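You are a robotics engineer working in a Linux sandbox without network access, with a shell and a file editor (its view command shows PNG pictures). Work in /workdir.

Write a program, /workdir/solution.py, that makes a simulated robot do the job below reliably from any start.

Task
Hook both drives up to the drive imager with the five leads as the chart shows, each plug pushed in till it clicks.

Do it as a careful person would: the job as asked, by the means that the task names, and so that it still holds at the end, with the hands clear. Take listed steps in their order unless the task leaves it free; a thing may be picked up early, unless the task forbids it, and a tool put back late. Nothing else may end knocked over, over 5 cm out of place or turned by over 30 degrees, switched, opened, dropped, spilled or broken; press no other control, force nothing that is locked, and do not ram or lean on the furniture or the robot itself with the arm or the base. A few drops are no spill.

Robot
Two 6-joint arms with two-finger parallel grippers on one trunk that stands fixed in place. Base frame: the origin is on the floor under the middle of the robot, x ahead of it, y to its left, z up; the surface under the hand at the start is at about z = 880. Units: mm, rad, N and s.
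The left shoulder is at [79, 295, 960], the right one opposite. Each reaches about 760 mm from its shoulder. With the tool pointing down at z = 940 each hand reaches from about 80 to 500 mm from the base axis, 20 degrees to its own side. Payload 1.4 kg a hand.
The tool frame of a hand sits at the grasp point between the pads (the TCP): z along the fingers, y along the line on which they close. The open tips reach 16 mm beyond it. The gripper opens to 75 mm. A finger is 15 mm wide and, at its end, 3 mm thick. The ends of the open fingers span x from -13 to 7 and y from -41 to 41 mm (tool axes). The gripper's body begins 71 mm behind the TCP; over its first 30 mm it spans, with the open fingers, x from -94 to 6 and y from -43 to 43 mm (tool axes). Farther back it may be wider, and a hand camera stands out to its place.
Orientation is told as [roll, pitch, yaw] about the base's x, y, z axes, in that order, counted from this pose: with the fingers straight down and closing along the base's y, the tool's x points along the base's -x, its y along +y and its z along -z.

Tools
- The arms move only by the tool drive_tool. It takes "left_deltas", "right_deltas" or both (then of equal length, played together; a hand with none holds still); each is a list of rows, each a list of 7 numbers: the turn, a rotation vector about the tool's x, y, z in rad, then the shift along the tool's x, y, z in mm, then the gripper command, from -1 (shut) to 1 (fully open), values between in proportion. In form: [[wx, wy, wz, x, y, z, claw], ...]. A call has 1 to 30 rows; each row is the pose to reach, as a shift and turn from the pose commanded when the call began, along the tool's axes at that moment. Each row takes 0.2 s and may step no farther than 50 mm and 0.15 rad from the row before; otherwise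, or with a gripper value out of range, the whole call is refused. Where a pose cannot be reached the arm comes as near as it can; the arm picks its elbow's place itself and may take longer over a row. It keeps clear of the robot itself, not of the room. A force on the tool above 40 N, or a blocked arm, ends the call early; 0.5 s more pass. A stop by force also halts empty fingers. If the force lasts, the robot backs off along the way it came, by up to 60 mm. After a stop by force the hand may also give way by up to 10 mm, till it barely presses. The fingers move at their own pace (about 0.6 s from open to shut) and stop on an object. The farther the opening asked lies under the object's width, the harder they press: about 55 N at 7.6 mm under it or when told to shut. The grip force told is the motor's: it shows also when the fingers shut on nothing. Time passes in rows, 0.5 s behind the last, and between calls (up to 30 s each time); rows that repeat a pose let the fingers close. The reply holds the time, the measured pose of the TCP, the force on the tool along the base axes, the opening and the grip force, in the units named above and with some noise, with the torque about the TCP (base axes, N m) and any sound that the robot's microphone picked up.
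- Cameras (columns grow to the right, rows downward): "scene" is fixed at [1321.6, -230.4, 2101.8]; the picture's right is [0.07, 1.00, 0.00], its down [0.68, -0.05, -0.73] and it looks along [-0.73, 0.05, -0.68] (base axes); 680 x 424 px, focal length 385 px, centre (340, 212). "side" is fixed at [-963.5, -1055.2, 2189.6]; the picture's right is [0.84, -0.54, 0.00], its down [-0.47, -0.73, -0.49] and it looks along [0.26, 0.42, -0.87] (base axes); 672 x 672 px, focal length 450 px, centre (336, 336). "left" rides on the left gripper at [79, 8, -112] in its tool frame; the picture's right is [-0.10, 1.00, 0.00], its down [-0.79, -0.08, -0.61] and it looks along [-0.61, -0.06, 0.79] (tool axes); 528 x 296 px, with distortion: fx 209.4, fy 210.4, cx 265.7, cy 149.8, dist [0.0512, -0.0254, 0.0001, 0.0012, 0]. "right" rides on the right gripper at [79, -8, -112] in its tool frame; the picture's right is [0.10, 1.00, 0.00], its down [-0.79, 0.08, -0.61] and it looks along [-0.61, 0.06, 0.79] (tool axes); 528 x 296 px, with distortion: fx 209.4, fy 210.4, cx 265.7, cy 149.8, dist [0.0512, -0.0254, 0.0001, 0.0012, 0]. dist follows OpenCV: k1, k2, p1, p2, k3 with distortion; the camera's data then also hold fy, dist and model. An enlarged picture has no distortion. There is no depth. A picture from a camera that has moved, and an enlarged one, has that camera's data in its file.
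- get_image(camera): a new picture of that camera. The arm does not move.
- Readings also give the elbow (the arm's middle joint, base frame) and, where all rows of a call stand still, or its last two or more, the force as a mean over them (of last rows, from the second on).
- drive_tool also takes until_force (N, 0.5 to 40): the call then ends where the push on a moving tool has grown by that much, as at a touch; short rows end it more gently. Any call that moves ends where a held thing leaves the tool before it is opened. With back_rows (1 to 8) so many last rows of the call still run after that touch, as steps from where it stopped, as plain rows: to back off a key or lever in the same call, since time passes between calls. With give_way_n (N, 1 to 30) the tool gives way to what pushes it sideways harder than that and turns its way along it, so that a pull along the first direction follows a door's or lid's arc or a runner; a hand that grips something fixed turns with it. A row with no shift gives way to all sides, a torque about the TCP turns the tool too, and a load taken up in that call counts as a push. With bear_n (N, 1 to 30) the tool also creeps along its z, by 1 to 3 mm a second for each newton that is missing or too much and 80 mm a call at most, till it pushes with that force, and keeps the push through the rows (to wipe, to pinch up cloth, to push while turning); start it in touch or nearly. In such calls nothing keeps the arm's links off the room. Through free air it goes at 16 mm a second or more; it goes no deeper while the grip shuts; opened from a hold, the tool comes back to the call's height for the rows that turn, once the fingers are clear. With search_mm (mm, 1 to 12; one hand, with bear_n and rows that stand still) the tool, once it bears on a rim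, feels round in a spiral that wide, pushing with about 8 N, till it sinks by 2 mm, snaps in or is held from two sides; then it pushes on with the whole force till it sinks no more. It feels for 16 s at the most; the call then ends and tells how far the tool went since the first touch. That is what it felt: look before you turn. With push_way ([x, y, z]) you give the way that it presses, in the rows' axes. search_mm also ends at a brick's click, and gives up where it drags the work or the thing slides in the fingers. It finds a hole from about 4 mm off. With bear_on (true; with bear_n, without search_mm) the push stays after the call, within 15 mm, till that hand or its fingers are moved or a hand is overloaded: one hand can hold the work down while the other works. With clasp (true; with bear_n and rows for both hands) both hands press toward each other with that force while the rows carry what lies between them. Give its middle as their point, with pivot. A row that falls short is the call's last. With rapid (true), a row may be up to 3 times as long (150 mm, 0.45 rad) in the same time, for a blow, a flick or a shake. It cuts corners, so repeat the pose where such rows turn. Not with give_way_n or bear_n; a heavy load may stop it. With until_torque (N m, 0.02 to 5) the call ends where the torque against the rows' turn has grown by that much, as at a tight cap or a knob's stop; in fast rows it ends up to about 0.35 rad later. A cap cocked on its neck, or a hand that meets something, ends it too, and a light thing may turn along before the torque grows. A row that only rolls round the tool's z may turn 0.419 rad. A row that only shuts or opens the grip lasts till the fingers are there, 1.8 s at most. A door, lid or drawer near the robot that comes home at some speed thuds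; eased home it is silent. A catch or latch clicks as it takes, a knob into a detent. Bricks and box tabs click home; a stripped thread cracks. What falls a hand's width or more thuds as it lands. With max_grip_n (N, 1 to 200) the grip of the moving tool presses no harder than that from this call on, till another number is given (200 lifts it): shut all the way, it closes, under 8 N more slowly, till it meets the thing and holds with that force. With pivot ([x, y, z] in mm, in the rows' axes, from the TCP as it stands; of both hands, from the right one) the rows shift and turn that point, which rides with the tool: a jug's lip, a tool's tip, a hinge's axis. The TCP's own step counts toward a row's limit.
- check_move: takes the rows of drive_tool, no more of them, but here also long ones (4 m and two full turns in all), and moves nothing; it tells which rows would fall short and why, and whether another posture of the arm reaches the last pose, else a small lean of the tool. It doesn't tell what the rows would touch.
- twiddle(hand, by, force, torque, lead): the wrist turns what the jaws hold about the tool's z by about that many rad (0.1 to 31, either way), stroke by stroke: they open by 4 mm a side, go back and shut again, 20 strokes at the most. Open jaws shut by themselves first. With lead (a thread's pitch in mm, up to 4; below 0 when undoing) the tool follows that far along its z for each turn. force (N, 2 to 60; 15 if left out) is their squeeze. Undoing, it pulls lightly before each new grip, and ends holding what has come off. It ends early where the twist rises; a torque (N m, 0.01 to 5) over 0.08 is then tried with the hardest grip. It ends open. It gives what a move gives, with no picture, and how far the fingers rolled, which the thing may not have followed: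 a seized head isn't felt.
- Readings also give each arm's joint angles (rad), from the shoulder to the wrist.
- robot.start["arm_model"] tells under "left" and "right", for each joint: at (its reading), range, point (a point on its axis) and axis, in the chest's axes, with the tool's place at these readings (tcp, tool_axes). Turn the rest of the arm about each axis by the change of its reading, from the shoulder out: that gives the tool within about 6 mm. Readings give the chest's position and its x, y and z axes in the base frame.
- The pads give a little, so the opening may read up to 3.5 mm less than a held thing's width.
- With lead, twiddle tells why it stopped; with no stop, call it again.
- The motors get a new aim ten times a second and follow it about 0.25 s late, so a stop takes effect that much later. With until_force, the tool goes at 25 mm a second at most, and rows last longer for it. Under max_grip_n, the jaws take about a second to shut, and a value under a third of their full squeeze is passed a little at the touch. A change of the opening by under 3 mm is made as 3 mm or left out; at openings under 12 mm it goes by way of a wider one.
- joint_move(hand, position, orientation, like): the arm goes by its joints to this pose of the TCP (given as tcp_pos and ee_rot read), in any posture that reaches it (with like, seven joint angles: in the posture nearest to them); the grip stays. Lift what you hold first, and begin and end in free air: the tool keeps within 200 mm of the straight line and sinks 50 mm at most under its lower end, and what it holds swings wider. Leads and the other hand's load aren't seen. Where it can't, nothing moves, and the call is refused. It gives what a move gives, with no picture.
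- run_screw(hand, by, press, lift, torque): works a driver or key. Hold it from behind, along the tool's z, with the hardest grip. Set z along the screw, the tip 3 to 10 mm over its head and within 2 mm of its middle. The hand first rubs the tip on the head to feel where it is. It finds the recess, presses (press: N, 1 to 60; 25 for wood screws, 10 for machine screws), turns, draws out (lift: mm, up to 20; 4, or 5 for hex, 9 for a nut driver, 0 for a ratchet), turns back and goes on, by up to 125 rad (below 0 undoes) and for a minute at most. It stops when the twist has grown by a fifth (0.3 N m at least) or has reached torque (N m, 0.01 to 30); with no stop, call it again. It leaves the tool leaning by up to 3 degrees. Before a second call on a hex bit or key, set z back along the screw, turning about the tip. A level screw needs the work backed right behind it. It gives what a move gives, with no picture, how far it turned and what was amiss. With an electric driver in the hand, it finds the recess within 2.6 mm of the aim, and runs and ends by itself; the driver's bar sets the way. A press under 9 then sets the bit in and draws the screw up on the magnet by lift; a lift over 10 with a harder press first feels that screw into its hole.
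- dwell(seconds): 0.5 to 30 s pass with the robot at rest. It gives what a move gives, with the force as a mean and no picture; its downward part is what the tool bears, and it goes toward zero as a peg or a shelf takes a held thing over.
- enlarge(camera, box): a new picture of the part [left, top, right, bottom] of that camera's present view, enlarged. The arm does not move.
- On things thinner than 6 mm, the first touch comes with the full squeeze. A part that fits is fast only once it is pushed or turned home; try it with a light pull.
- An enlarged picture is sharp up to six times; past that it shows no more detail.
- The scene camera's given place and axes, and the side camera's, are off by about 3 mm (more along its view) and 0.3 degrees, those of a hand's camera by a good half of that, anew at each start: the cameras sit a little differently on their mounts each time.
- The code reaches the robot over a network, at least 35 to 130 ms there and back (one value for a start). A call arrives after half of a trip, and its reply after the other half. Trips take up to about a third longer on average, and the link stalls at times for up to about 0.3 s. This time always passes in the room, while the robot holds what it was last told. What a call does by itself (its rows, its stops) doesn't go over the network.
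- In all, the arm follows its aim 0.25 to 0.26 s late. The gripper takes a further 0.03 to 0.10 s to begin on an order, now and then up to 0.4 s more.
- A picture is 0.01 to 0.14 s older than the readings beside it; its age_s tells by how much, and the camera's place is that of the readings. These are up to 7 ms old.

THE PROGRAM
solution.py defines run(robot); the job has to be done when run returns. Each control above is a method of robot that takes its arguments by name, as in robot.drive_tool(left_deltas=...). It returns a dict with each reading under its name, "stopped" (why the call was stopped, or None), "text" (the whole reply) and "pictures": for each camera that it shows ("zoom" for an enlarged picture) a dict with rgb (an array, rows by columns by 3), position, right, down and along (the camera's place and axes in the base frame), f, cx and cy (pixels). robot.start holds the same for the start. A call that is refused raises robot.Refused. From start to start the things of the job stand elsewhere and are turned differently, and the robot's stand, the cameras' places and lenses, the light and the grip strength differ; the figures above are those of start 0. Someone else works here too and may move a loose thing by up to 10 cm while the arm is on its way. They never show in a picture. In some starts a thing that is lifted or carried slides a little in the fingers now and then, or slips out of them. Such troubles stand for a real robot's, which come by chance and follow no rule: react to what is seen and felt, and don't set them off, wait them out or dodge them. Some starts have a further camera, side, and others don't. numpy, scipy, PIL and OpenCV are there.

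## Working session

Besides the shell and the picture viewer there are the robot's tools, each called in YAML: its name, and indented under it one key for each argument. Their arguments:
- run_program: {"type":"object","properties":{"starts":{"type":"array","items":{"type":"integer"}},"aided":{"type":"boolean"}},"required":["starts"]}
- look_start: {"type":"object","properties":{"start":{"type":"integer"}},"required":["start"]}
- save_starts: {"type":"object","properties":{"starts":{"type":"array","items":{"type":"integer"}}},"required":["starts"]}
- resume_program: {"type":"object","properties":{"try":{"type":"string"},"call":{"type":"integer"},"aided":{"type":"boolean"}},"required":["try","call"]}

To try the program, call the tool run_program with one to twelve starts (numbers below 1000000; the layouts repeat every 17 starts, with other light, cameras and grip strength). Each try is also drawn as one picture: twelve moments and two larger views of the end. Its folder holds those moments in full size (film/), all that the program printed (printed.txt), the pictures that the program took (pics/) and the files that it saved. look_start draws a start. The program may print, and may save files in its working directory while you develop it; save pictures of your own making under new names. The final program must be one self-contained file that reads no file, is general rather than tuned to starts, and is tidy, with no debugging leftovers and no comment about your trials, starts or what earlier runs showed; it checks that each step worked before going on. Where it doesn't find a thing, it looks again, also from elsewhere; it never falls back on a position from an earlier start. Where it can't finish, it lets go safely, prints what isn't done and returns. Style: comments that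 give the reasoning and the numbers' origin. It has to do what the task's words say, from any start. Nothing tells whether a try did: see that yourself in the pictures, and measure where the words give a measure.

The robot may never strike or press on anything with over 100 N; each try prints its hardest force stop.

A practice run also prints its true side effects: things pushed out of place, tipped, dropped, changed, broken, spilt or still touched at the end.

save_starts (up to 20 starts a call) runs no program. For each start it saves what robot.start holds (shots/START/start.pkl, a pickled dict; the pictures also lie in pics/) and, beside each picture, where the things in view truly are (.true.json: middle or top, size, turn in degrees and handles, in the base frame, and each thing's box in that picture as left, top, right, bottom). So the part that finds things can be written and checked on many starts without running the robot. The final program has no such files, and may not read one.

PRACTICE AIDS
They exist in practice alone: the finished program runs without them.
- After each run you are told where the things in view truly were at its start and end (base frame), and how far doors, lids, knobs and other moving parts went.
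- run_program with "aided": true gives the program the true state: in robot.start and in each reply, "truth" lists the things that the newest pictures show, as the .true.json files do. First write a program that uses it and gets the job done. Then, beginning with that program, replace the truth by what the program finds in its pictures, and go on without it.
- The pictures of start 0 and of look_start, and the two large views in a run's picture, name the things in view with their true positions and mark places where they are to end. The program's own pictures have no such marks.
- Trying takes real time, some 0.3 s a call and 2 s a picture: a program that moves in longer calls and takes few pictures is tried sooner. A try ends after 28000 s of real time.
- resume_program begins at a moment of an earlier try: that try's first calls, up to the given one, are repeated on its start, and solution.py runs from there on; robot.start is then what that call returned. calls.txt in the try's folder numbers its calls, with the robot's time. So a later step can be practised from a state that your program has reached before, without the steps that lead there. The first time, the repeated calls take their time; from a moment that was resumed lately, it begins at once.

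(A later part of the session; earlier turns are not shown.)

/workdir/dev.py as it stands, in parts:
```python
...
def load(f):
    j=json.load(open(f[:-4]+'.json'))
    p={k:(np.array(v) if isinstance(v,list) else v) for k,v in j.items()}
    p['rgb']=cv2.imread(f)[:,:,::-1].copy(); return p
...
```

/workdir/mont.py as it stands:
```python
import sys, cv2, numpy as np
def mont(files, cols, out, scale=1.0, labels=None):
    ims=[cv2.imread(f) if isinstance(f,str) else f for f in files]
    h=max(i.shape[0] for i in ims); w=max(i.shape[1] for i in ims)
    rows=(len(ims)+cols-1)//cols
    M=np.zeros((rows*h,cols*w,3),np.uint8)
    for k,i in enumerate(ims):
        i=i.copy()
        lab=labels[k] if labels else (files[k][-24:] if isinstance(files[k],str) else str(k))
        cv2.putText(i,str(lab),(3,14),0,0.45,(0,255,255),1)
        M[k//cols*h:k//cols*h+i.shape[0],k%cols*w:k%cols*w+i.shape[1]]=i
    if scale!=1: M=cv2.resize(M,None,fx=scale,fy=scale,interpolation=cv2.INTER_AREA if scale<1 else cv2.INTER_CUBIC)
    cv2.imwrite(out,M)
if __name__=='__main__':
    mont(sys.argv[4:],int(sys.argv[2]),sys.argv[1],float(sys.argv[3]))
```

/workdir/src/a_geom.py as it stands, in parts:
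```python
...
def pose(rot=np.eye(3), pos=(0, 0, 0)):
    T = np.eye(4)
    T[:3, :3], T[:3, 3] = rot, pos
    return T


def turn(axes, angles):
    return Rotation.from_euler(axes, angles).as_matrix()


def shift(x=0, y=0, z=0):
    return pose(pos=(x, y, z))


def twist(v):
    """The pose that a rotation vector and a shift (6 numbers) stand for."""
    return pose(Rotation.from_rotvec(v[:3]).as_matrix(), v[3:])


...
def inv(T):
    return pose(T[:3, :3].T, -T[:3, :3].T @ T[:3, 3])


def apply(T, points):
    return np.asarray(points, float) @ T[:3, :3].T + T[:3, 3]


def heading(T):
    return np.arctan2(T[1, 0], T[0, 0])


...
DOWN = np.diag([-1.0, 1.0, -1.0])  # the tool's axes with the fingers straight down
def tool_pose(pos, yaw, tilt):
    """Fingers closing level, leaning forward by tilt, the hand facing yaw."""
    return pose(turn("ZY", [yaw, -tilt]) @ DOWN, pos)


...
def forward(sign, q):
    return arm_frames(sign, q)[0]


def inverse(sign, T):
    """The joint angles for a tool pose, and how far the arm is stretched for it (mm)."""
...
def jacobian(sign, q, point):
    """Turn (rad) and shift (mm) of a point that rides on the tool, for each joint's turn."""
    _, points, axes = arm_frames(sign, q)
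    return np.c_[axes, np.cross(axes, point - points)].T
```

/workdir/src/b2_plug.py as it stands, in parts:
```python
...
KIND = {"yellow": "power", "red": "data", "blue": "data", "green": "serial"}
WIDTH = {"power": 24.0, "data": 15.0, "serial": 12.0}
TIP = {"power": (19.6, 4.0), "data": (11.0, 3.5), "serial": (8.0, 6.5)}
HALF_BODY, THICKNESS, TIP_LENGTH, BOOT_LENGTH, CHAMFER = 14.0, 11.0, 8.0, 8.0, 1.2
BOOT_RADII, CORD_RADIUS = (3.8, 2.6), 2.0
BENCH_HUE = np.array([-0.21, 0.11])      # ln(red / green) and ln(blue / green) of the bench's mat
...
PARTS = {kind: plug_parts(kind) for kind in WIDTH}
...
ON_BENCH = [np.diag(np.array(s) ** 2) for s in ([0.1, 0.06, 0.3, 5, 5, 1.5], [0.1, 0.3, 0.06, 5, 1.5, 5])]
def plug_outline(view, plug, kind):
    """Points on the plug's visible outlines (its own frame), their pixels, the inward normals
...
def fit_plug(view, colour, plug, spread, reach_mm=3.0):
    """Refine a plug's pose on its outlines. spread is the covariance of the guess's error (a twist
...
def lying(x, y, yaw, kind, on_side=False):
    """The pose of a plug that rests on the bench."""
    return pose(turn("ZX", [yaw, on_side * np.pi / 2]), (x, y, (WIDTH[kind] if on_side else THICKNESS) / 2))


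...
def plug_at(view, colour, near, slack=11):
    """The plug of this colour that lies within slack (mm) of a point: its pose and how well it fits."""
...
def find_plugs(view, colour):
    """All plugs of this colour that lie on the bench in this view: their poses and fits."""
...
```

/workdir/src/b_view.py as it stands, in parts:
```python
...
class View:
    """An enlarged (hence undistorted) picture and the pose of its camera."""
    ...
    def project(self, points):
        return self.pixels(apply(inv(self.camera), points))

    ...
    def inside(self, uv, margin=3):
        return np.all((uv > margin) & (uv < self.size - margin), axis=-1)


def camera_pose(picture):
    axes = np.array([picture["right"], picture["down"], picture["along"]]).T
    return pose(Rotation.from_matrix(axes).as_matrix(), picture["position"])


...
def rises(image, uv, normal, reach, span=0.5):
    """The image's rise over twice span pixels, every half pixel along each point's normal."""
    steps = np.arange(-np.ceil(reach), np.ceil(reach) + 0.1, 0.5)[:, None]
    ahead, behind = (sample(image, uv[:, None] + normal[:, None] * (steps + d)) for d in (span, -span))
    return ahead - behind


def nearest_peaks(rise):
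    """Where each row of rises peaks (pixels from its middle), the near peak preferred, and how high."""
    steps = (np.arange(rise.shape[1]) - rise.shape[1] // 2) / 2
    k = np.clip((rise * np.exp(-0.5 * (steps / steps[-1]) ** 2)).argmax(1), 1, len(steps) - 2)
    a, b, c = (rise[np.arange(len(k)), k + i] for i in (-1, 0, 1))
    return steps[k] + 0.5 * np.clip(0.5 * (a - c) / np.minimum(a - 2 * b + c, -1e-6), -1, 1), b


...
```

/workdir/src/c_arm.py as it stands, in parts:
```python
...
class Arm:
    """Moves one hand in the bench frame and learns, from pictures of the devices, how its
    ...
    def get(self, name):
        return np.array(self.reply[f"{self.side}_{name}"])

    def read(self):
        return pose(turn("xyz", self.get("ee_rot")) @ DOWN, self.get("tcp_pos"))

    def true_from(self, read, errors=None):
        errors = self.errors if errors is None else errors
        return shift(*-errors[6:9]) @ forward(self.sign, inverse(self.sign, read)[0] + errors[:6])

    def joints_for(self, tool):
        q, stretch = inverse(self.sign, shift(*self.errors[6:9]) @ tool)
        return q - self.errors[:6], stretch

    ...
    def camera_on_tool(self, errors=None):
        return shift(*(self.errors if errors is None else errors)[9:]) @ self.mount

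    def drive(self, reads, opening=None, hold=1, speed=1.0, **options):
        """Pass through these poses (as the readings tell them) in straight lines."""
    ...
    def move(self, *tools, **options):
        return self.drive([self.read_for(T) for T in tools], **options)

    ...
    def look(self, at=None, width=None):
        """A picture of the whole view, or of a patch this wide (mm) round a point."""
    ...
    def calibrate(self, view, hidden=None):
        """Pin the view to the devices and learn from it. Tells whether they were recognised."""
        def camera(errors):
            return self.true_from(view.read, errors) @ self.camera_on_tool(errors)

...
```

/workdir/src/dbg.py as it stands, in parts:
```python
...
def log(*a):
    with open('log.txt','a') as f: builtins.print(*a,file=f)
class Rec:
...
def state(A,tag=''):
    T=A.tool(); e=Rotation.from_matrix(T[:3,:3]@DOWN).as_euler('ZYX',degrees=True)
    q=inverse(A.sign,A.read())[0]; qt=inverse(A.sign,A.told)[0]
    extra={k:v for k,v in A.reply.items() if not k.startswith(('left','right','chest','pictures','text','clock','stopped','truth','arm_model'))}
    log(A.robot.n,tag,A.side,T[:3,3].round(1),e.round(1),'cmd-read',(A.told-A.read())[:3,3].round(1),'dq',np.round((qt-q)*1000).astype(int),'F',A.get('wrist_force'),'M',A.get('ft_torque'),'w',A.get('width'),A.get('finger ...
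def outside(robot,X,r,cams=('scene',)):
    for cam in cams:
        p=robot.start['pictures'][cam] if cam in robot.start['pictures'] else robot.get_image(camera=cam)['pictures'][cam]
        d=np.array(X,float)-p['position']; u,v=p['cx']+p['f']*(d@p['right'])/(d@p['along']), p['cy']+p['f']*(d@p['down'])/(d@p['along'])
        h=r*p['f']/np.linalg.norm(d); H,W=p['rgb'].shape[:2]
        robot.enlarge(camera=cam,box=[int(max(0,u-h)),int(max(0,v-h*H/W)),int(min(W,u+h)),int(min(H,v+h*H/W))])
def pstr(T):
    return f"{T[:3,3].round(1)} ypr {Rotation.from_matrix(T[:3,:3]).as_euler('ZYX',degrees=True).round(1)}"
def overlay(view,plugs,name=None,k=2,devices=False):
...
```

View /workdir/v/a.png

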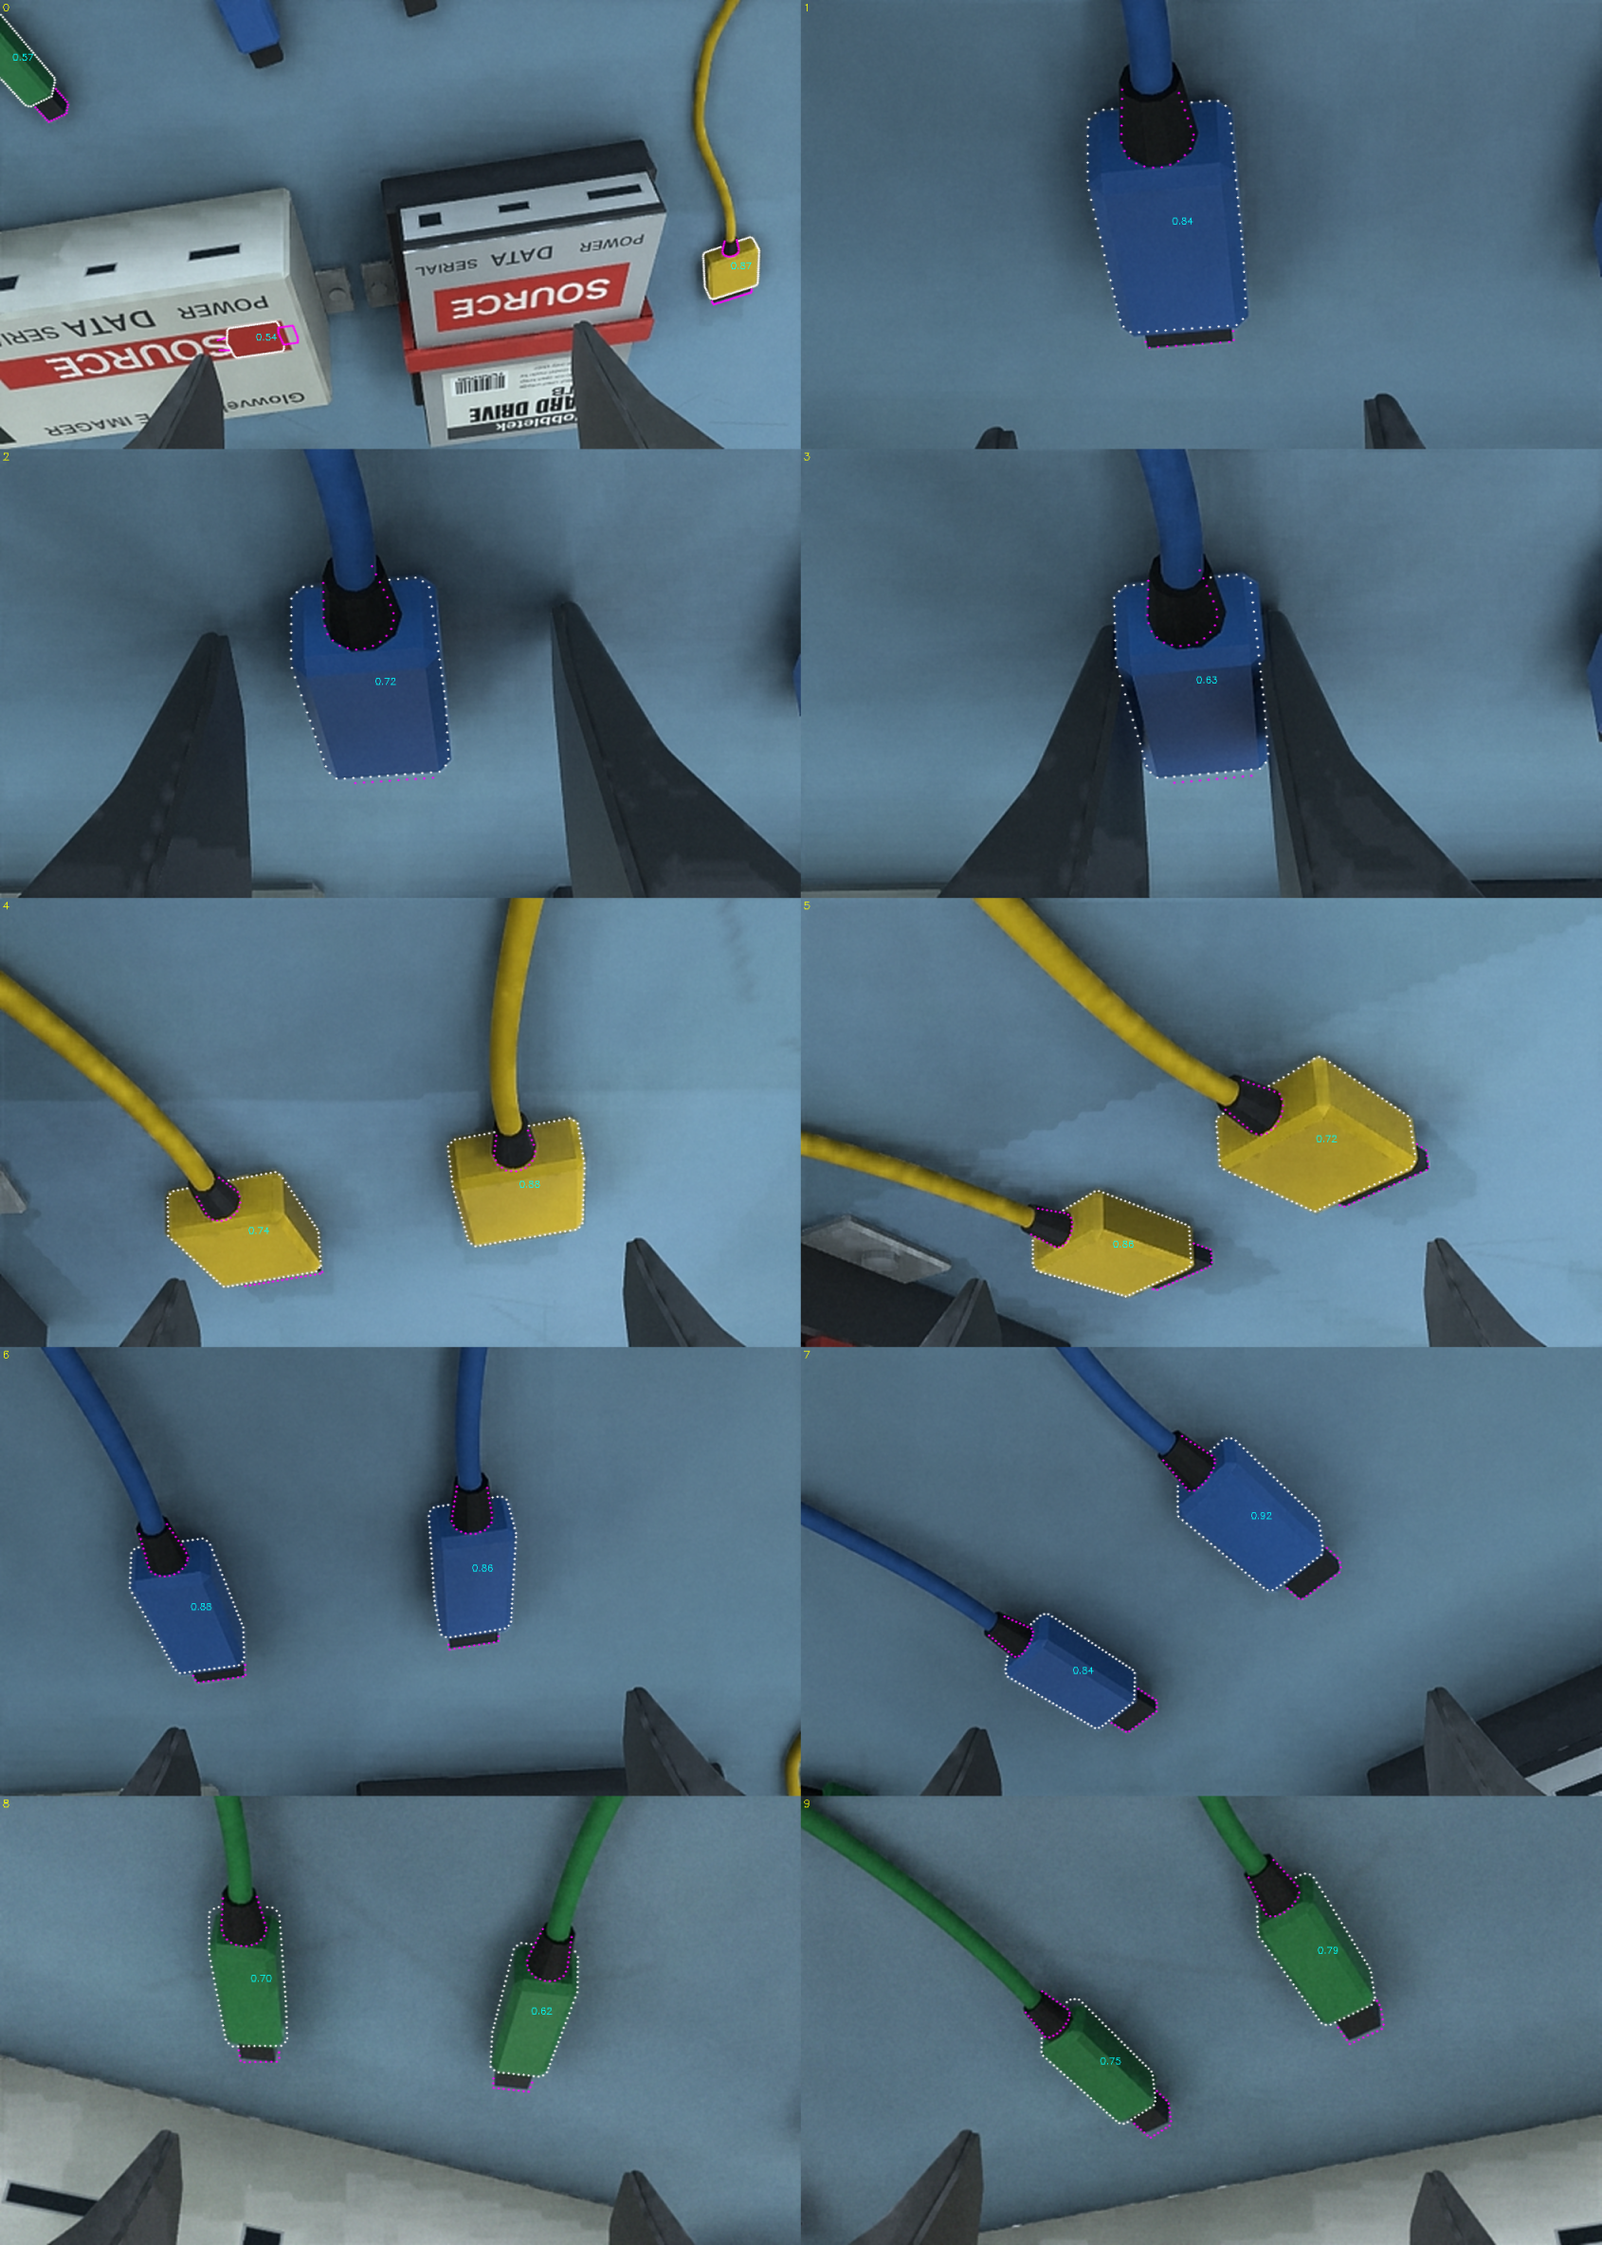

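```bash
cd /workdir; cat > t2.py <<'EOF'
exec(open('src/a_geom.py').read()+open('src/b_view.py').read()+open('src/b2_plug.py').read()+open('src/dbg.py').read())
import glob,time
from dev import *
from scipy.optimize import least_squares
err=np.array([-0.01,0,-0.01,0.07,0,-0.04]); O=np.array([515.6,-81.6,742.7])
st=pickle.load(open('shots/2/start.pkl','rb'))
mounts={s:inv(pose(turn('xyz',st[s+'_ee_rot'])@DOWN,st[s+'_tcp_pos']))@camera_pose(st['pictures'][s]) for s in ('left','right')}
obs=[]
for f in ['runs/007_start2/pics/%03d_zoom.png'%k for k in (12,15)]+['runs/006_start2/pics/%03d_zoom.png'%k for k in (59,64,68,73,80,84,89,94)]:
    p=load(f); right=int(f[-12:-9])>=89; mount=mounts['right' if right else 'left']; read=camera_pose(p)@inv(mount); sg=-1 if right else 1
    cam=shift(*-O)@forward(sg,inverse(sg,read)[0]+err*(not right))@mount
    v=View(p,cam)
    for c in KIND:
        for T,sh in find_plugs(v,c):
            if abs(T[2,2])<0.7: T,sh=fit_plug(v,c,lying(T[0,3],T[1,3],heading(T),KIND[c]),ON_BENCH[0])
            if sh>0.55: obs.append([v,c,T,right])
names=['hb','ch','tl','r0','r1','bl','Tp','Td','Ts','twp','thp','twd','thd','tws','ths']
x0=np.array([14,1.2,8,3.8,2.6,8,11,11,11,19.6,4,11,3.5,8,6.5])
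def parts(x,kind):
    d=dict(zip(names,x)); k=kind[0]
    signs = np.array([(x, y, z) for x in (-1, 1) for y in (-1, 1) for z in (-1, 1)])
    half = np.array([d['hb'], WIDTH[kind] / 2, d['T'+k] / 2])
    body = np.vstack([signs * (half - d['ch'] * (1 - e)) for e in np.eye(3)])
    tip = signs * np.r_[d['tl'], d['tw'+k],d['th'+k]] / 2 + [d['hb'] + d['tl'] / 2, 0, 0]
    boot = np.array([(x, r * np.cos(a), r * np.sin(a)) for a in np.arange(12) * np.pi / 6 for x, r in zip((-d['hb'], -d['hb'] - d['bl']), (d['r0'],d['r1']))])
    return boot,body,tip
def dist(v,T,P,e):
    uv=v.project(apply(T,P)); ring=cv2.convexHull(uv.astype(np.float32),returnPoints=False).ravel()
    side=uv[np.roll(ring,-1)]-uv[ring]; n=side[:,::-1]*[-1,1]/(np.linalg.norm(side,axis=1)[:,None]+1e-9)
    return ((e[:,None]-uv[ring])*n).sum(2).min(1)
x=x0.copy()
for it in range(3):
    for kind in WIDTH: PARTS[kind]=parts(x,kind)
    E=[]
    for v,c,T,r in obs:
        pts,uv,inw,col=plug_outline(v,T,KIND[c]); reach=4
        gate = np.where(col[:, None], *(rises(v.maps[k], uv, inw, reach, 2) for k in (c, "black")))
        contrast = np.linalg.norm(rises(v.soft, uv, inw, reach), axis=2)
        off, rise = nearest_peaks(np.clip(2 * gate - 0.2, 0, 1) * np.sqrt(contrast)); ok=(rise>0.8)&v.inside(uv)
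        e=uv+inw*off[:,None]; part=np.where(col,1,np.where(pts[:,0]<0,0,2))
        E.append([e[ok&(part==k)] for k in range(3)])
    def res(p):
        xx=p[:len(x)]; R=[(xx-x0)/3]
        for i,(v,c,T,r) in enumerate(obs):
            TT=T@twist(p[len(x)+6*i:][:6]); P=parts(xx,KIND[c])
            R+=[dist(v,TT,P[k],E[i][k]) for k in range(3)]
            R.append(TT[2,:2]/(0.05 if r else 0.01)*0.5)
        return np.concatenate(R)
    s=least_squares(res,np.r_[x,np.zeros(6*len(obs))],loss='cauchy',f_scale=0.4,x_scale='jac',max_nfev=15)
    x=s.x[:len(x)]
    for i,o in enumerate(obs): o[2]=o[2]@twist(s.x[len(x)+6*i:][:6])
    print(dict(zip(names,x.round(2).tolist())),np.median(abs(s.fun)))
for v,c,T,r in obs: print(c,pstr(T))
for kind in WIDTH: PARTS[kind]=parts(x,kind)
ims=[]
for v,c,T,r in obs[::2]+obs[1:2]:
    im=overlay(v,[(c,T)],k=4); u=(v.project(T[:3,3])*4).astype(int); im=cv2.copyMakeBorder(im,400,400,400,400,0); ims.append(im[u[1]+100:u[1]+700,u[0]+150:u[0]+650])
mont(ims,4,'v/a.png',0.9)
EOF
time python3 t2.py
```

```text
{'hb': 14.24, 'ch': 1.38, 'tl': 7.11, 'r0': 3.93, 'r1': 2.97, 'bl': 8.15, 'Tp': 11.12, 'Td': 11.03, 'Ts': 10.23, 'twp': 19.57, 'thp': 3.7, 'twd': 10.58, 'thd': 3.41, 'tws': 7.41, 'ths': 5.78} 0.22020919086090018
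{'hb': 14.07, 'ch': 1.52, 'tl': 6.92, 'r0': 3.97, 'r1': 3.03, 'bl': 8.04, 'Tp': 10.82, 'Td': 11.09, 'Ts': 10.97, 'twp': 19.07, 'thp': 3.45, 'twd': 10.49, 'thd': 3.21, 'tws': 7.46, 'ths': 5.97} 0.15912305104673524
{'hb': 14.07, 'ch': 1.54, 'tl': 6.92, 'r0': 3.96, 'r1': 3.02, 'bl': 8.04, 'Tp': 10.78, 'Td': 11.11, 'Ts': 10.99, 'twp': 18.96, 'thp': 3.37, 'twd': 10.5, 'thd': 3.18, 'tws': 7.45, 'ths': 5.98} 0.15696772351097493
blue [-75.  118.9   9.6] ypr [ 9.  -0.1 -1. ]
blue [-74.7 118.9   9.7] ypr [ 9.2 -0.  -0.1]
yellow [ 88.5 330.    8.6] ypr [16.3 -0.8  0.2]
yellow [ 72.3 383.8   9.2] ypr [16.5  0.   0.2]
yellow [ 72.3 385.8   9. ] ypr [16.  -0.6 -0.2]
yellow [ 89.  331.6   8.3] ypr [16.4 -0.9 -0.1]
blue [-75.  119.5   9.9] ypr [ 9.1  0.1 -0.2]
blue [-84.  174.7   9.6] ypr [ 9.3  0.1 -0.3]
blue [-82.2 177.2   9.4] ypr [ 9.2 -0.3  0.1]
blue [-73.2 122.   10. ] ypr [ 9.4 -0.4  1.1]
green [-64.9  54.1   3. ] ypr [10.5  3.3  6.3]
green [-54.9  -1.2  -2.4] ypr [10.4  3.2  4.8]
green [-62.3  53.2   4.5] ypr [9.9 2.1 5.5]
green [-53.1  -2.1   0.9] ypr [10.2  1.9  4.5]
red [ -49.9 -188.8   -1.3] ypr [-29.1   2.3  -0.5]
red [ -23.3 -139.8   -0.3] ypr [-28.9   2.6   0.2]
red [ -20.8 -139.1    1.6] ypr [-29.2   1.1   0.1]
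red [ -48.4 -188.3    1.4] ypr [-29.4   1.   -0.7]
real	0m40.931s
user	0m44.855s
sys	0m0.576s
```

View /workdir/v/a.png

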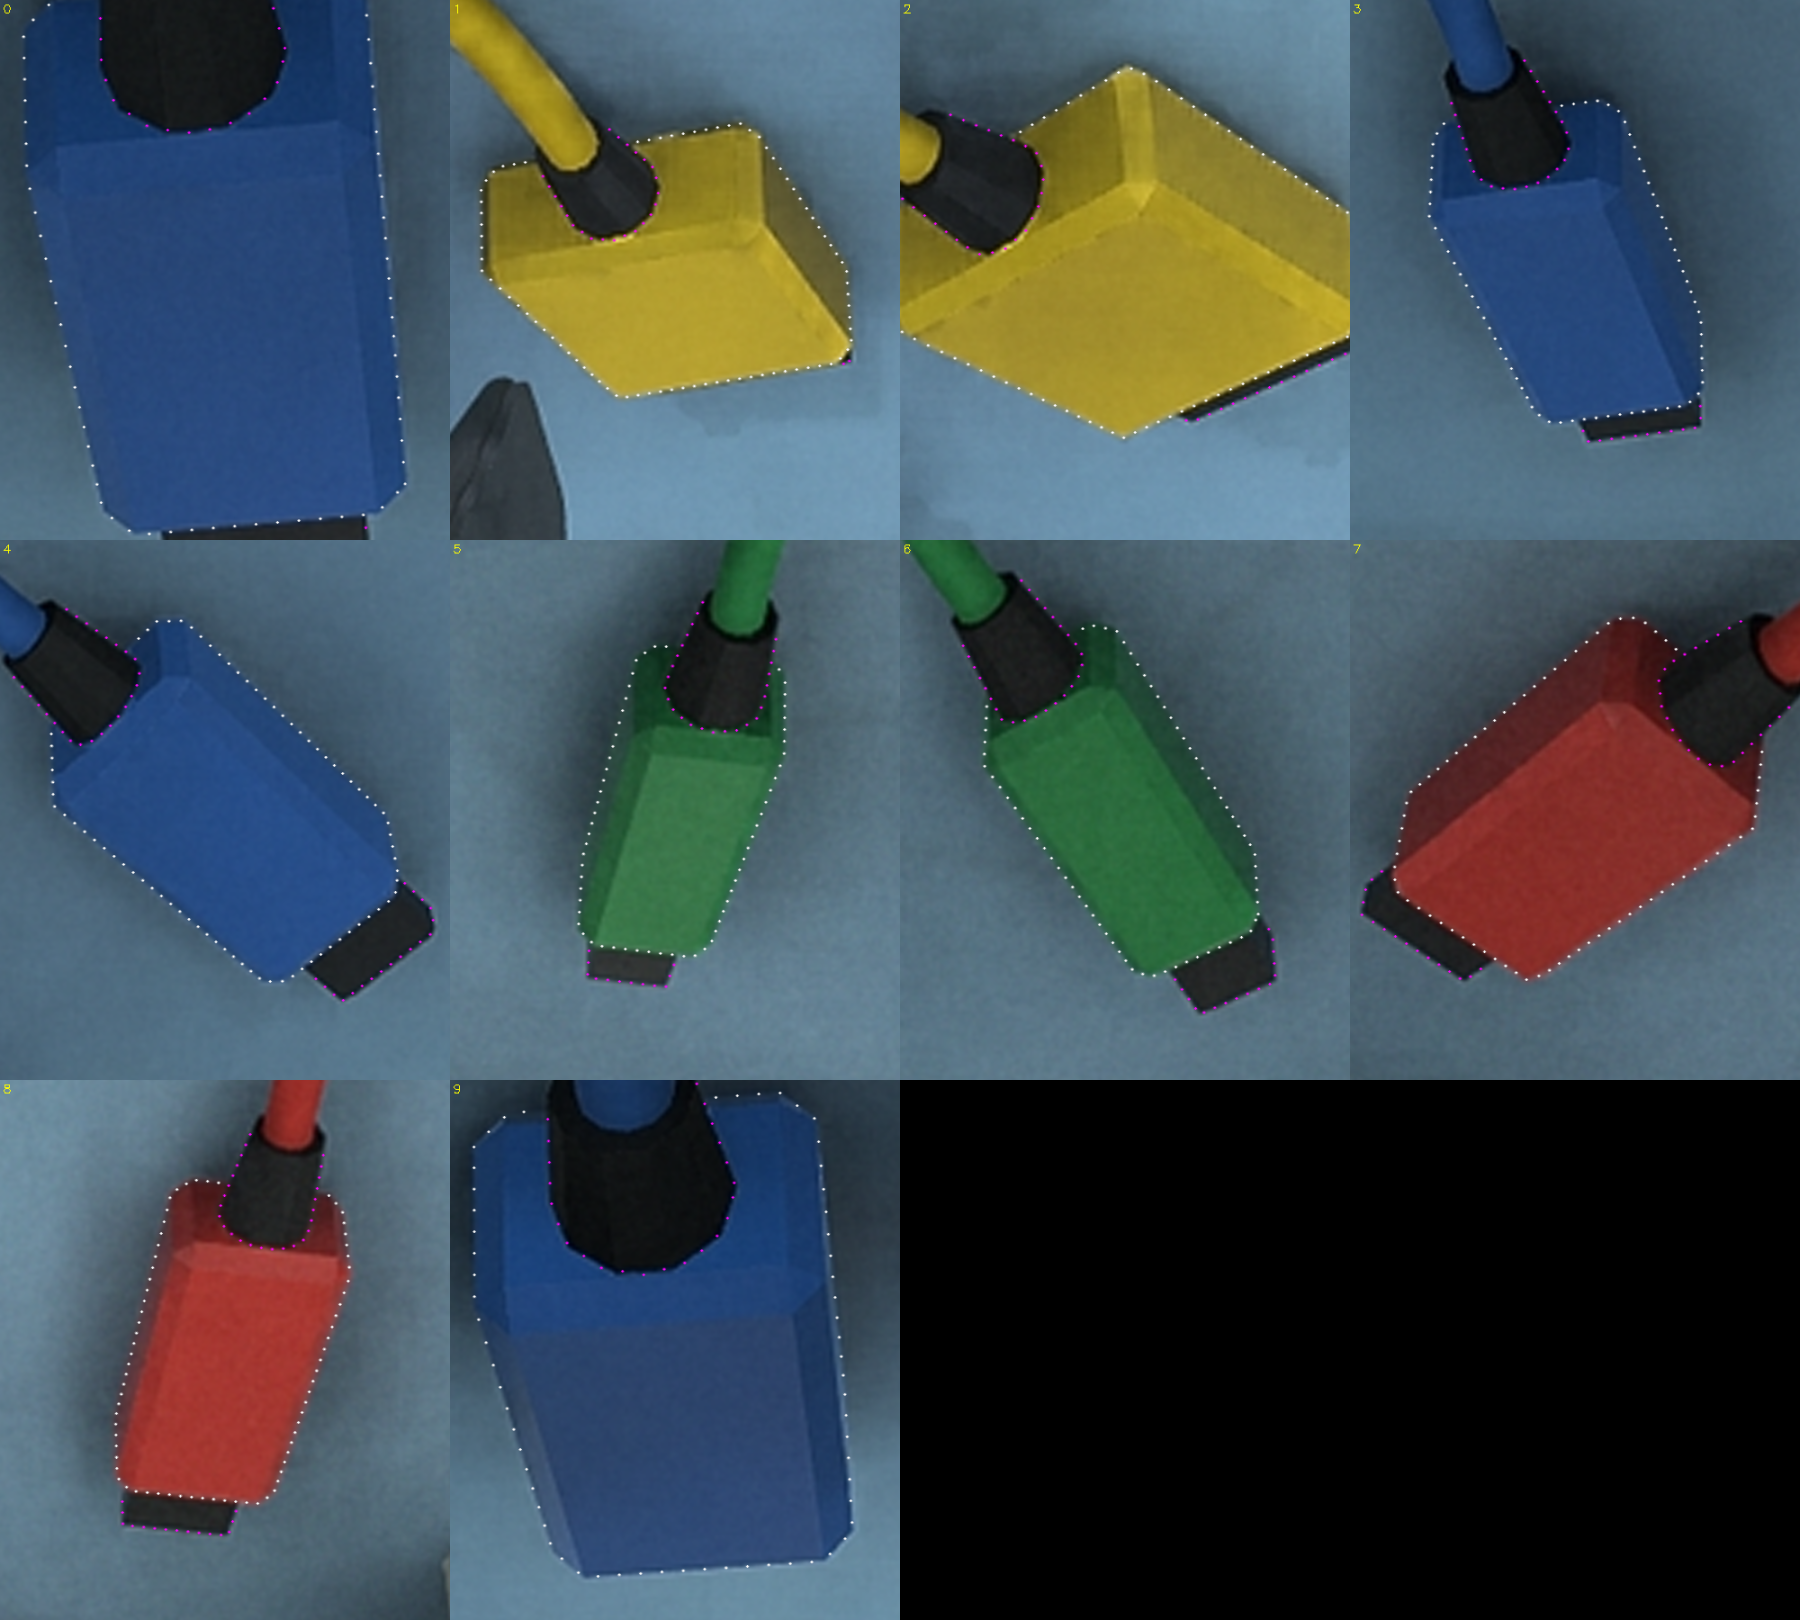

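```bash
cd /workdir; python3 - <<'EOF'
s=open('/workdir/src/b2_plug.py').read()
s=s.replace('TIP = {"power": (19.6, 4.0), "data": (11.0, 3.5), "serial": (8.0, 6.5)}','TIP = {"power": (19.2, 3.5), "data": (10.5, 3.2), "serial": (7.5, 6.0)}')
s=s.replace('14.0, 11.0, 8.0, 8.0, 1.2','14.0, 11.0, 7.0, 8.0, 1.5').replace('(3.8, 2.6), 2.0','(4.0, 3.0), 2.0').replace('np.arange(12) * np.pi / 6','np.arange(10) * np.pi / 5')
open('/workdir/src/b2_plug.py','w').write(s)
EOF
cat > x1.py <<'EOF'
KP=np.array([80,80,80,10,10,10.])*1000
def joints(A): return inverse(A.sign,A.read())[0]
def see(A,colour,held,sock,tag):
    tool=A.tool(); v=A.look((-10,sock,38),190)
    cam0=v.camera.copy()
    pl,sh=fit_plug(v,colour,tool@held,np.diag([.02,.05,.02,1,.5,1])**2,2)
    incam=inv(cam0)@pl; held=A.camera_on_tool()@incam
    m=np.zeros(v.size[::-1],np.uint8); cv2.fillConvexPoly(m,cv2.convexHull(v.project(apply(pl,np.vstack(PARTS[KIND[colour]]))).astype(np.int32)),1)
    ok=A.calibrate(v,cv2.dilate(m,np.ones((7,7))).astype(np.float32))
    pl=v.camera@incam; held=A.camera_on_tool()@incam
    tip=pl@shift(x=21)
    log(tag,'seen tip',pstr(shift(0,-sock,-37.5)@tip),round(sh,2),'held',pstr(held),'model',(apply(A.true_from(v.read)@held,(21,0,0))-(0,sock,37.5)).round(1))
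    overlay(v,[(colour,pl,sh)],f'o{A.robot.n:03d}.jpg',devices=True)
    A.local=v.camera@inv(A.true_from(v.read)@A.camera_on_tool())
    return held
def tipstate(A,held,sock,tag):
    t=shift(0,-sock,-37.5)@A.local@A.tool()@held@shift(x=21)
    dq=inverse(A.sign,A.told)[0]-joints(A)
    extra={k:v for k,v in A.reply.items() if not k.startswith(('left','right','chest','pictures','text','clock','stopped','truth','arm_model'))}
    log(A.robot.n,tag,pstr(t),'dq',(dq*1000).round().astype(int),'F',A.get('wrist_force'),A.get('width'),A.reply['stopped'] or '',extra or '')
    return t
def run(robot):
    robot=Rec(robot); O=np.array([520,-85,740.])
    L=Arm(robot,'left',O); R=Arm(robot,'right',O)
    R.move(tool_pose((-280,-250,250),0,0.3))
    for p,yaw,t in (((-80,150,180),0,0.4),((-50,60,110),-0.3,0.6)):
        L.move(tool_pose(p,yaw,t)); v=L.look((10,p[1],40),330); L.calibrate(v); log(L.errors)
    rng=np.random.default_rng(0); q=inverse(1,L.told)[0]; q0=q.copy(); D=[]
    for k in range(40):
        if k%5==0: s=rng.choice([-1,1],6)
        q=q+s*rng.uniform(0,1,6)*np.array([2,6,6,8,5,4])*1e-3*(3 if k%10==0 else 1)
        L.drive([forward(1,q)],hold=0); D.append(np.r_[q,joints(L)])
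    np.save('steps.npy',D)
    L.move(tool_pose((-70,120,120),0,0.3)); v=L.look(); L.calibrate(v)
    F=find_plugs(v,'blue'); overlay(v,[('blue',*f) for f in F],'find.jpg')
    pl=min(F,key=lambda f:f[0][1,3])[0]; log(pstr(pl))
    def grasp(pl): return tool_pose(apply(pl,(-7,0,0))*[1,1,0]+[0,0,17.5],heading(pl),0.5)
    L.move(shift(z=25)@grasp(pl),opening=35); v=L.look(pl[:3,3],90); pl,sh=plug_at(v,'blue',pl[:3,3]); log(pstr(pl),sh)
    G=grasp(pl); L.move(G,speed=0.3); state(L,'down')
    L.drive([L.told],opening=0,hold=3); state(L,'shut')
    held=inv(L.tool())@pl; held[1,3]=0
    sock=43
    def goal(x): return shift(x-21,sock,37.5)
    L.move(shift(z=40)@G); v=L.look(apply(L.tool()@held,(0,0,0)),70)
    pl,sh=fit_plug(v,'blue',L.tool()@held,np.diag([.05,.1,.05,3,2,3])**2,4); held=inv(L.tool())@pl; log('held',pstr(held),sh); overlay(v,[('blue',pl,sh)],'held.jpg')
    L.move(goal(-20)@inv(held)); L.move(goal(-6)@inv(held),speed=0.3); held=see(L,'blue',held,sock,'pre')
    def servo(x,n):
        for k in range(n):
            qg=L.joints_for(inv(L.local)@goal(x)@inv(held))[0]
            L.drive([forward(1,inverse(1,L.told)[0]+qg-joints(L))],hold=0); t=tipstate(L,held,sock,f'servo{x}')
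            if k and np.abs(t[1:3,3]).max()<0.3: break
    servo(-4,6); held=see(L,'blue',held,sock,'near'); servo(-2,4); servo(0,2);  held=see(L,'blue',held,sock,'touch')
    qc=inverse(1,L.told)[0]; qa=joints(L)
    for F in (1,2,3,5,7,10,13,16,20,24,28,32):
        t=L.local@L.tool()@held@shift(x=21)
        qg=L.joints_for(inv(L.local)@goal(np.clip(t[0,3],0,7))@inv(held))[0]
        J=jacobian(1,joints(L),apply(L.read()@held,(21,0,0)))
        ax=(L.read()@inv(L.tool()))[:3,0]
        L.drive([forward(1,qg+(qc-qa)+J[3:].T@ax*F/KP)],hold=1,speed=0.5); tipstate(L,held,sock,f'F{F}')
        if F in (5,16,32): held=see(L,'blue',held,sock,'push')
        if 'click' in L.reply['text']: log(L.reply['text']); break
        if L.reply['stopped']: break
    L.drive([L.read()],speed=0.5); tipstate(L,held,sock,'relax'); held=see(L,'blue',held,sock,'relax'); outside(robot,O+(-60,60,20),200)
    L.drive([L.told],opening=35,hold=2); L.move(shift(-20,0,60)@L.tool()); L.look(); outside(robot,O+(-60,60,20),200)
EOF
cat > b.sh <<'EOF'
cd /workdir; cat src/a_geom.py src/b_view.py src/b2_plug.py src/c_arm.py src/dbg.py $1 > solution.py; python3 -c "import solution"
EOF
sh b.sh x1.py
```

```text
(no output)
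```

run_program:
  starts: [2]

```text
start 2: the program ran to its end; ended at 71 s after 87 calls; force stops 0; side effects: none; picture: runs/008_start2/film.png
truly, at the start (base frame, mm): red data lead middle [400.0, -205.0, 743.0]; red data plug middle [495.0, -220.0, 745.0], turned -116.0 degrees; red data plug middle [471.0, -271.0, 745.0], turned -116.0 degrees; yellow power lead middle [520.0, 244.0, 743.0]; yellow power plug middle [601.0, 297.0, 745.0], turned -74.0 degrees; yellow power plug middle [616.0, 243.0, 745.0], turned -74.0 degrees; green serial lead middle [378.0, -95.0, 743.0]; green serial plug middle [460.0, -44.0, 745.0], turned -75.0 degrees; green serial plug middle [474.0, -99.0, 745.0], turned -75.0 degrees; yellow power lead middle [559.0, -458.0, 743.0]; yellow power plug middle [654.0, -437.0, 745.0], turned -94.0 degrees; yellow power plug middle [650.0, -493.0, 745.0], turned -94.0 degrees; blue data lead middle [358.0, 52.0, 743.0]; blue data plug middle [445.0, 94.0, 745.0], turned -81.0 degrees; blue data plug middle [454.0, 39.0, 745.0], turned -81.0 degrees; plug-in power module middle [370.0, 473.0, 763.0], turned -90.0 degrees
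truly, at the end (base frame, mm): red data lead middle [400.0, -205.0, 743.0]; red data plug middle [495.0, -220.0, 745.0], turned -116.0 degrees; red data plug middle [471.0, -271.0, 745.0], turned -116.0 degrees; yellow power lead middle [520.0, 244.0, 743.0]; yellow power plug middle [601.0, 297.0, 745.0], turned -74.0 degrees; yellow power plug middle [616.0, 243.0, 745.0], turned -74.0 degrees; green serial lead middle [378.0, -95.0, 743.0]; green serial plug middle [460.0, -44.0, 745.0], turned -75.0 degrees; green serial plug middle [474.0, -99.0, 745.0], turned -75.0 degrees; yellow power lead middle [559.0, -458.0, 743.0]; yellow power plug middle [654.0, -437.0, 745.0], turned -94.0 degrees; yellow power plug middle [650.0, -493.0, 745.0], turned -94.0 degrees; blue data lead middle [402.0, -10.0, 752.0]; blue data plug middle [448.0, 92.0, 745.0], turned -48.0 degrees; blue data plug middle [516.0, -42.0, 776.0], turned -90.0 degrees; hook-up chart middle [830.0, -212.0, 873.0], turned -92.0 degrees
```

```bash
cd /workdir/runs/008_start2; cut -c1-200 log.txt; ls . pics | tr '\n' ' '; cd ../..; python3 mont.py v/a.png 2 0.8 runs/008_start2/o*.jpg runs/008_start2/held.jpg $(ls runs/008_start2/pics/*zoom.png | tail -3)
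```

```text
  cal left 1.0 [ 3.26 -0.17  3.36] [ 9.7 -1.9 -3.3]
[  0.     0.01   0.01   0.05   0.01  -0.03 514.96 -85.5  738.65  -0.06   0.01  -0.01]
  cal left 0.97 [0.22 0.21 0.26] [2.3 0.4 2.7]
[ -0.02   0.     0.01   0.06  -0.    -0.05 518.42 -77.2  740.4    0.54   0.22  -0.05]
  cal left 0.99 [0.08 0.11 0.22] [-0.5  0.1  0.1]
[-74.7 123.8   5.6] ypr [ 9.1 -1.  -1.2]
[-78.  122.7   6.4] ypr [ 9.1  0.2 -0.6] 0.9901960784313726
50 down left [-82.5 121.8  20.1] [  9.2 -28.6  -0.3] cmd-read [-2.4 -0.2 -2.7] dq [ 5  3  8 -7  4  3] F [-0.2  0.5  1.2] M [-0.01  0.02 -0.02] w 35.1 0.0  
51 shut left [-82.4 121.9  19.9] [  9.3 -28.7  -0.3] cmd-read [-2.5 -0.3 -2.5] dq [ 5  3  5 -3  3  3] F [-0.1  0.1  1. ] M [-0.02  0.    0.02] w 14.0 58.8  
held [ 3.5  0.  12.8] ypr [-179.8  -29.   179.9] 0.8470588235294118
  cal left 0.94 [0.1  0.03 0.11] [-0.1 -0.6 -0. ]
pre seen tip [-4.3 -0.4  1.9] ypr [ 0.2 -0.8  0.3] 0.85 held [ 2.8  0.1 13.1] ypr [ 179.9  -28.4 -179.8] model [-4.1 -0.3  2.3]
57 servo-4 [-5.3 -0.7 -1.2] ypr [-0.3  0.3  0.3] dq [ -2  -5  16 -13  -1   3] F [-3.   3.1 -1.1] 14.0  
58 servo-4 [-4.9  1.7 -3.5] ypr [0.3 0.4 0.1] dq [  1 -10  15 -15   1  -1] F [ 1.2 -0.1 -0.6] 14.0  
59 servo-4 [-4.9  0.8 -2. ] ypr [ 0.2  0.3 -0.1] dq [  2 -10   9 -12   4  -5] F [ 1.1 -2.  -0.3] 14.0  
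60 servo-4 [-5.   0.3 -1.1] ypr [ 0.1 -0.1  0.3] dq [ -1 -11   5 -10  -3  -7] F [ 0.6 -0.4  0.2] 14.0  
61 servo-4 [-3.2 -0.3  1. ] ypr [-0.2 -0.2  0. ] dq [-1 -9  4 -7 -5 -2] F [-3.3  2.6  0.8] 14.0  
62 servo-4 [-2.8 -2.3  3.7] ypr [-0.3 -0.1 -0.3] dq [ -2  -8  15 -13   0   2] F [ 4.3 -2.5 -0.7] 14.0  
  cal left 0.97 [0.11 0.09 0.11] [ 0.4 -0.7  0.5]
near seen tip [-2.6 -1.   2.3] ypr [-0.7 -0.1 -0.2] 0.84 held [ 2.7 -0.1 13.2] ypr [-179.6  -28.3  180. ] model [-2.7 -1.4  3.1]
64 servo-2 [-1.7  0.1  1.4] ypr [-0.1 -0.1 -0.3] dq [ 0 -1  7 -6  5  5] F [-0.5  0.5  0.3] 14.0  
65 servo-2 [-2.7 -1.5  0.1] ypr [ 0.  -0.1 -0. ] dq [-3 -2 10 -7  2  1] F [-4.2  5.  -0.4] 14.0  
66 servo-2 [-0.6  0.9  0. ] ypr [ 0.4 -0.1  0. ] dq [ -1  -5  15 -10  -1  -2] F [ 2.5 -2.9 -0.4] 14.0  
67 servo-2 [-5.4  4.1 -7.6] ypr [0.1 0.6 0.6] dq [ 0 -7 -8  1 -2 -3] F [ 2.6 -2.1 -0.3] 14.0  
68 servo0 [-0.3 -0.2  0.8] ypr [0.1 0.3 0.1] dq [  0 -11   5 -13  -1  -6] F [-2.9  2.1 -0.7] 14.0  
69 servo0 [0.5 0.1 1. ] ypr [-0.3 -0.1 -0.1] dq [ 1 -6 -1 -7  1 -1] F [ 4.2 -3.8 -0.9] 14.0  
  cal left 0.94 [0.15 0.   0.08] [-0.2 -0.9 -0. ]
touch seen tip [-0.7 -0.2  0.1] ypr [ 0.2 -0.2  0. ] 0.91 held [ 2.9  0.1 13. ] ypr [ 179.8  -28.2 -179.7] model [-0.3 -0.2  1. ]
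71 F1 [0.6 0.1 0.6] ypr [-0.1 -0.4 -0.2] dq [ -4  -1 -19 -10  11   2] F [ 0.5 -1.1  0.3] 14.0  
72 F2 [1.3 0.9 0.2] ypr [ 0.1 -0.3  0.1] dq [ -8  -8 -12 -39  19   0] F [-3.3  1.2 -1.4] 14.0  
73 F3 [2.6 1.2 0.4] ypr [ 0.1 -0.3  0.2] dq [-11 -12 -11 -60  30   1] F [-4.8  2.8 -1.2] 14.0  
74 F5 [3.6 1.7 1. ] ypr [ 0.1 -0.5  0.3] dq [-22 -10 -27 -90  49   2] F [-4.4 -0.9 -0.1] 14.0  
  cal left 0.92 [ 0.28 -0.37  0.02] [-1.4 -1.3 -1.2]
push seen tip [ 1.8 -0.3 -0.6] ypr [-0.3  0.3  0.1] 0.89 held [ 2.9  0.2 13.3] ypr [ 179.8  -28.7 -179.7] model [3.5 1.5 0.7]
76 F7 [2.8 0.3 0.8] ypr [ 0.  -0.1 -0.2] dq [ -30  -17  -26 -132   83    0] F [-2.1 -5.4 -2.3] 14.0  
77 F10 [4.1 2.  0.8] ypr [ 0.  -0.1  0.2] dq [ -42  -24  -33 -190  112    3] F [-10.7   1.6  -1.6] 14.0  
78 F13 [8.5 2.9 1.2] ypr [ 0.5 -0.5  0.2] dq [ -52  -35  -31 -247  139   -1] F [-13.    1.6  -4.5] 14.0  
79 F16 [ 7.  -1.1 -1.3] ypr [ 0.1  0.6 -0. ] dq [0 0 0 0 0 0] F [ 0.6 -0.9 -0.3] 14.0 stopped in row 3 (left hand): the arm was blocked; the commanded pose is now the measured one {'heard': 'snap', 's
  cal left 0.93 [-0.02 -0.09  0.  ] [-0.6 -0.  -0.2]
push seen tip [ 8.2 -0.1 -0.4] ypr [0.3 0.  0.2] 0.92 held [ 2.9  0.3 13.4] ypr [ 179.7  -28.5 -179.6] model [ 8.4  0.6 -0.4]
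81 relax [ 8.7 -0.5  0.3] ypr [ 0.4 -0.   0.1] dq [-1  1 -1  2 -2  0] F [ 1.6 -3.3  0. ] 14.0  {'stops so far': 1}
  cal left 0.94 [ 0.01 -0.06  0.01] [-0.4 -0.1 -0.2]
relax seen tip [ 8.2 -0.1 -0.3] ypr [ 0.2 -0.1  0.3] 0.93 held [ 2.9  0.3 13.5] ypr [ 179.8  -28.5 -179.6] model [ 8.4  0.4 -0.3]
.: calls.txt film film.png find.jpg held.jpg log.txt o056.jpg o063.jpg o070.jpg o075.jpg o080.jpg o082.jpg pics printed.txt rec.jsonl solution.py steps.npy  pics: 000_left.json 000_left.png 000_right.json 000_right.png 000_scene.json 000_scene.png 000_side.json 000_side.png 003_zoom.json 003_zoom.png 006_zoom.json 006_zoom.png 054_zoom.json 054_zoom.png 056_zoom.json 056_zoom.png 061_zoom.json 061_zoom.png 064_zoom.json 064_zoom.png 072_zoom.json 072_zoom.png 080_zoom.json 080_zoom.png 086_zoom.json 086_zoom.png 092_zoom.json 092_zoom.png 094_zoom.json 094_zoom.png 095_zoom.json 095_zoom.png 098_zoom.json 098_zoom.png 099_zoom.json 099_zoom.png 
```

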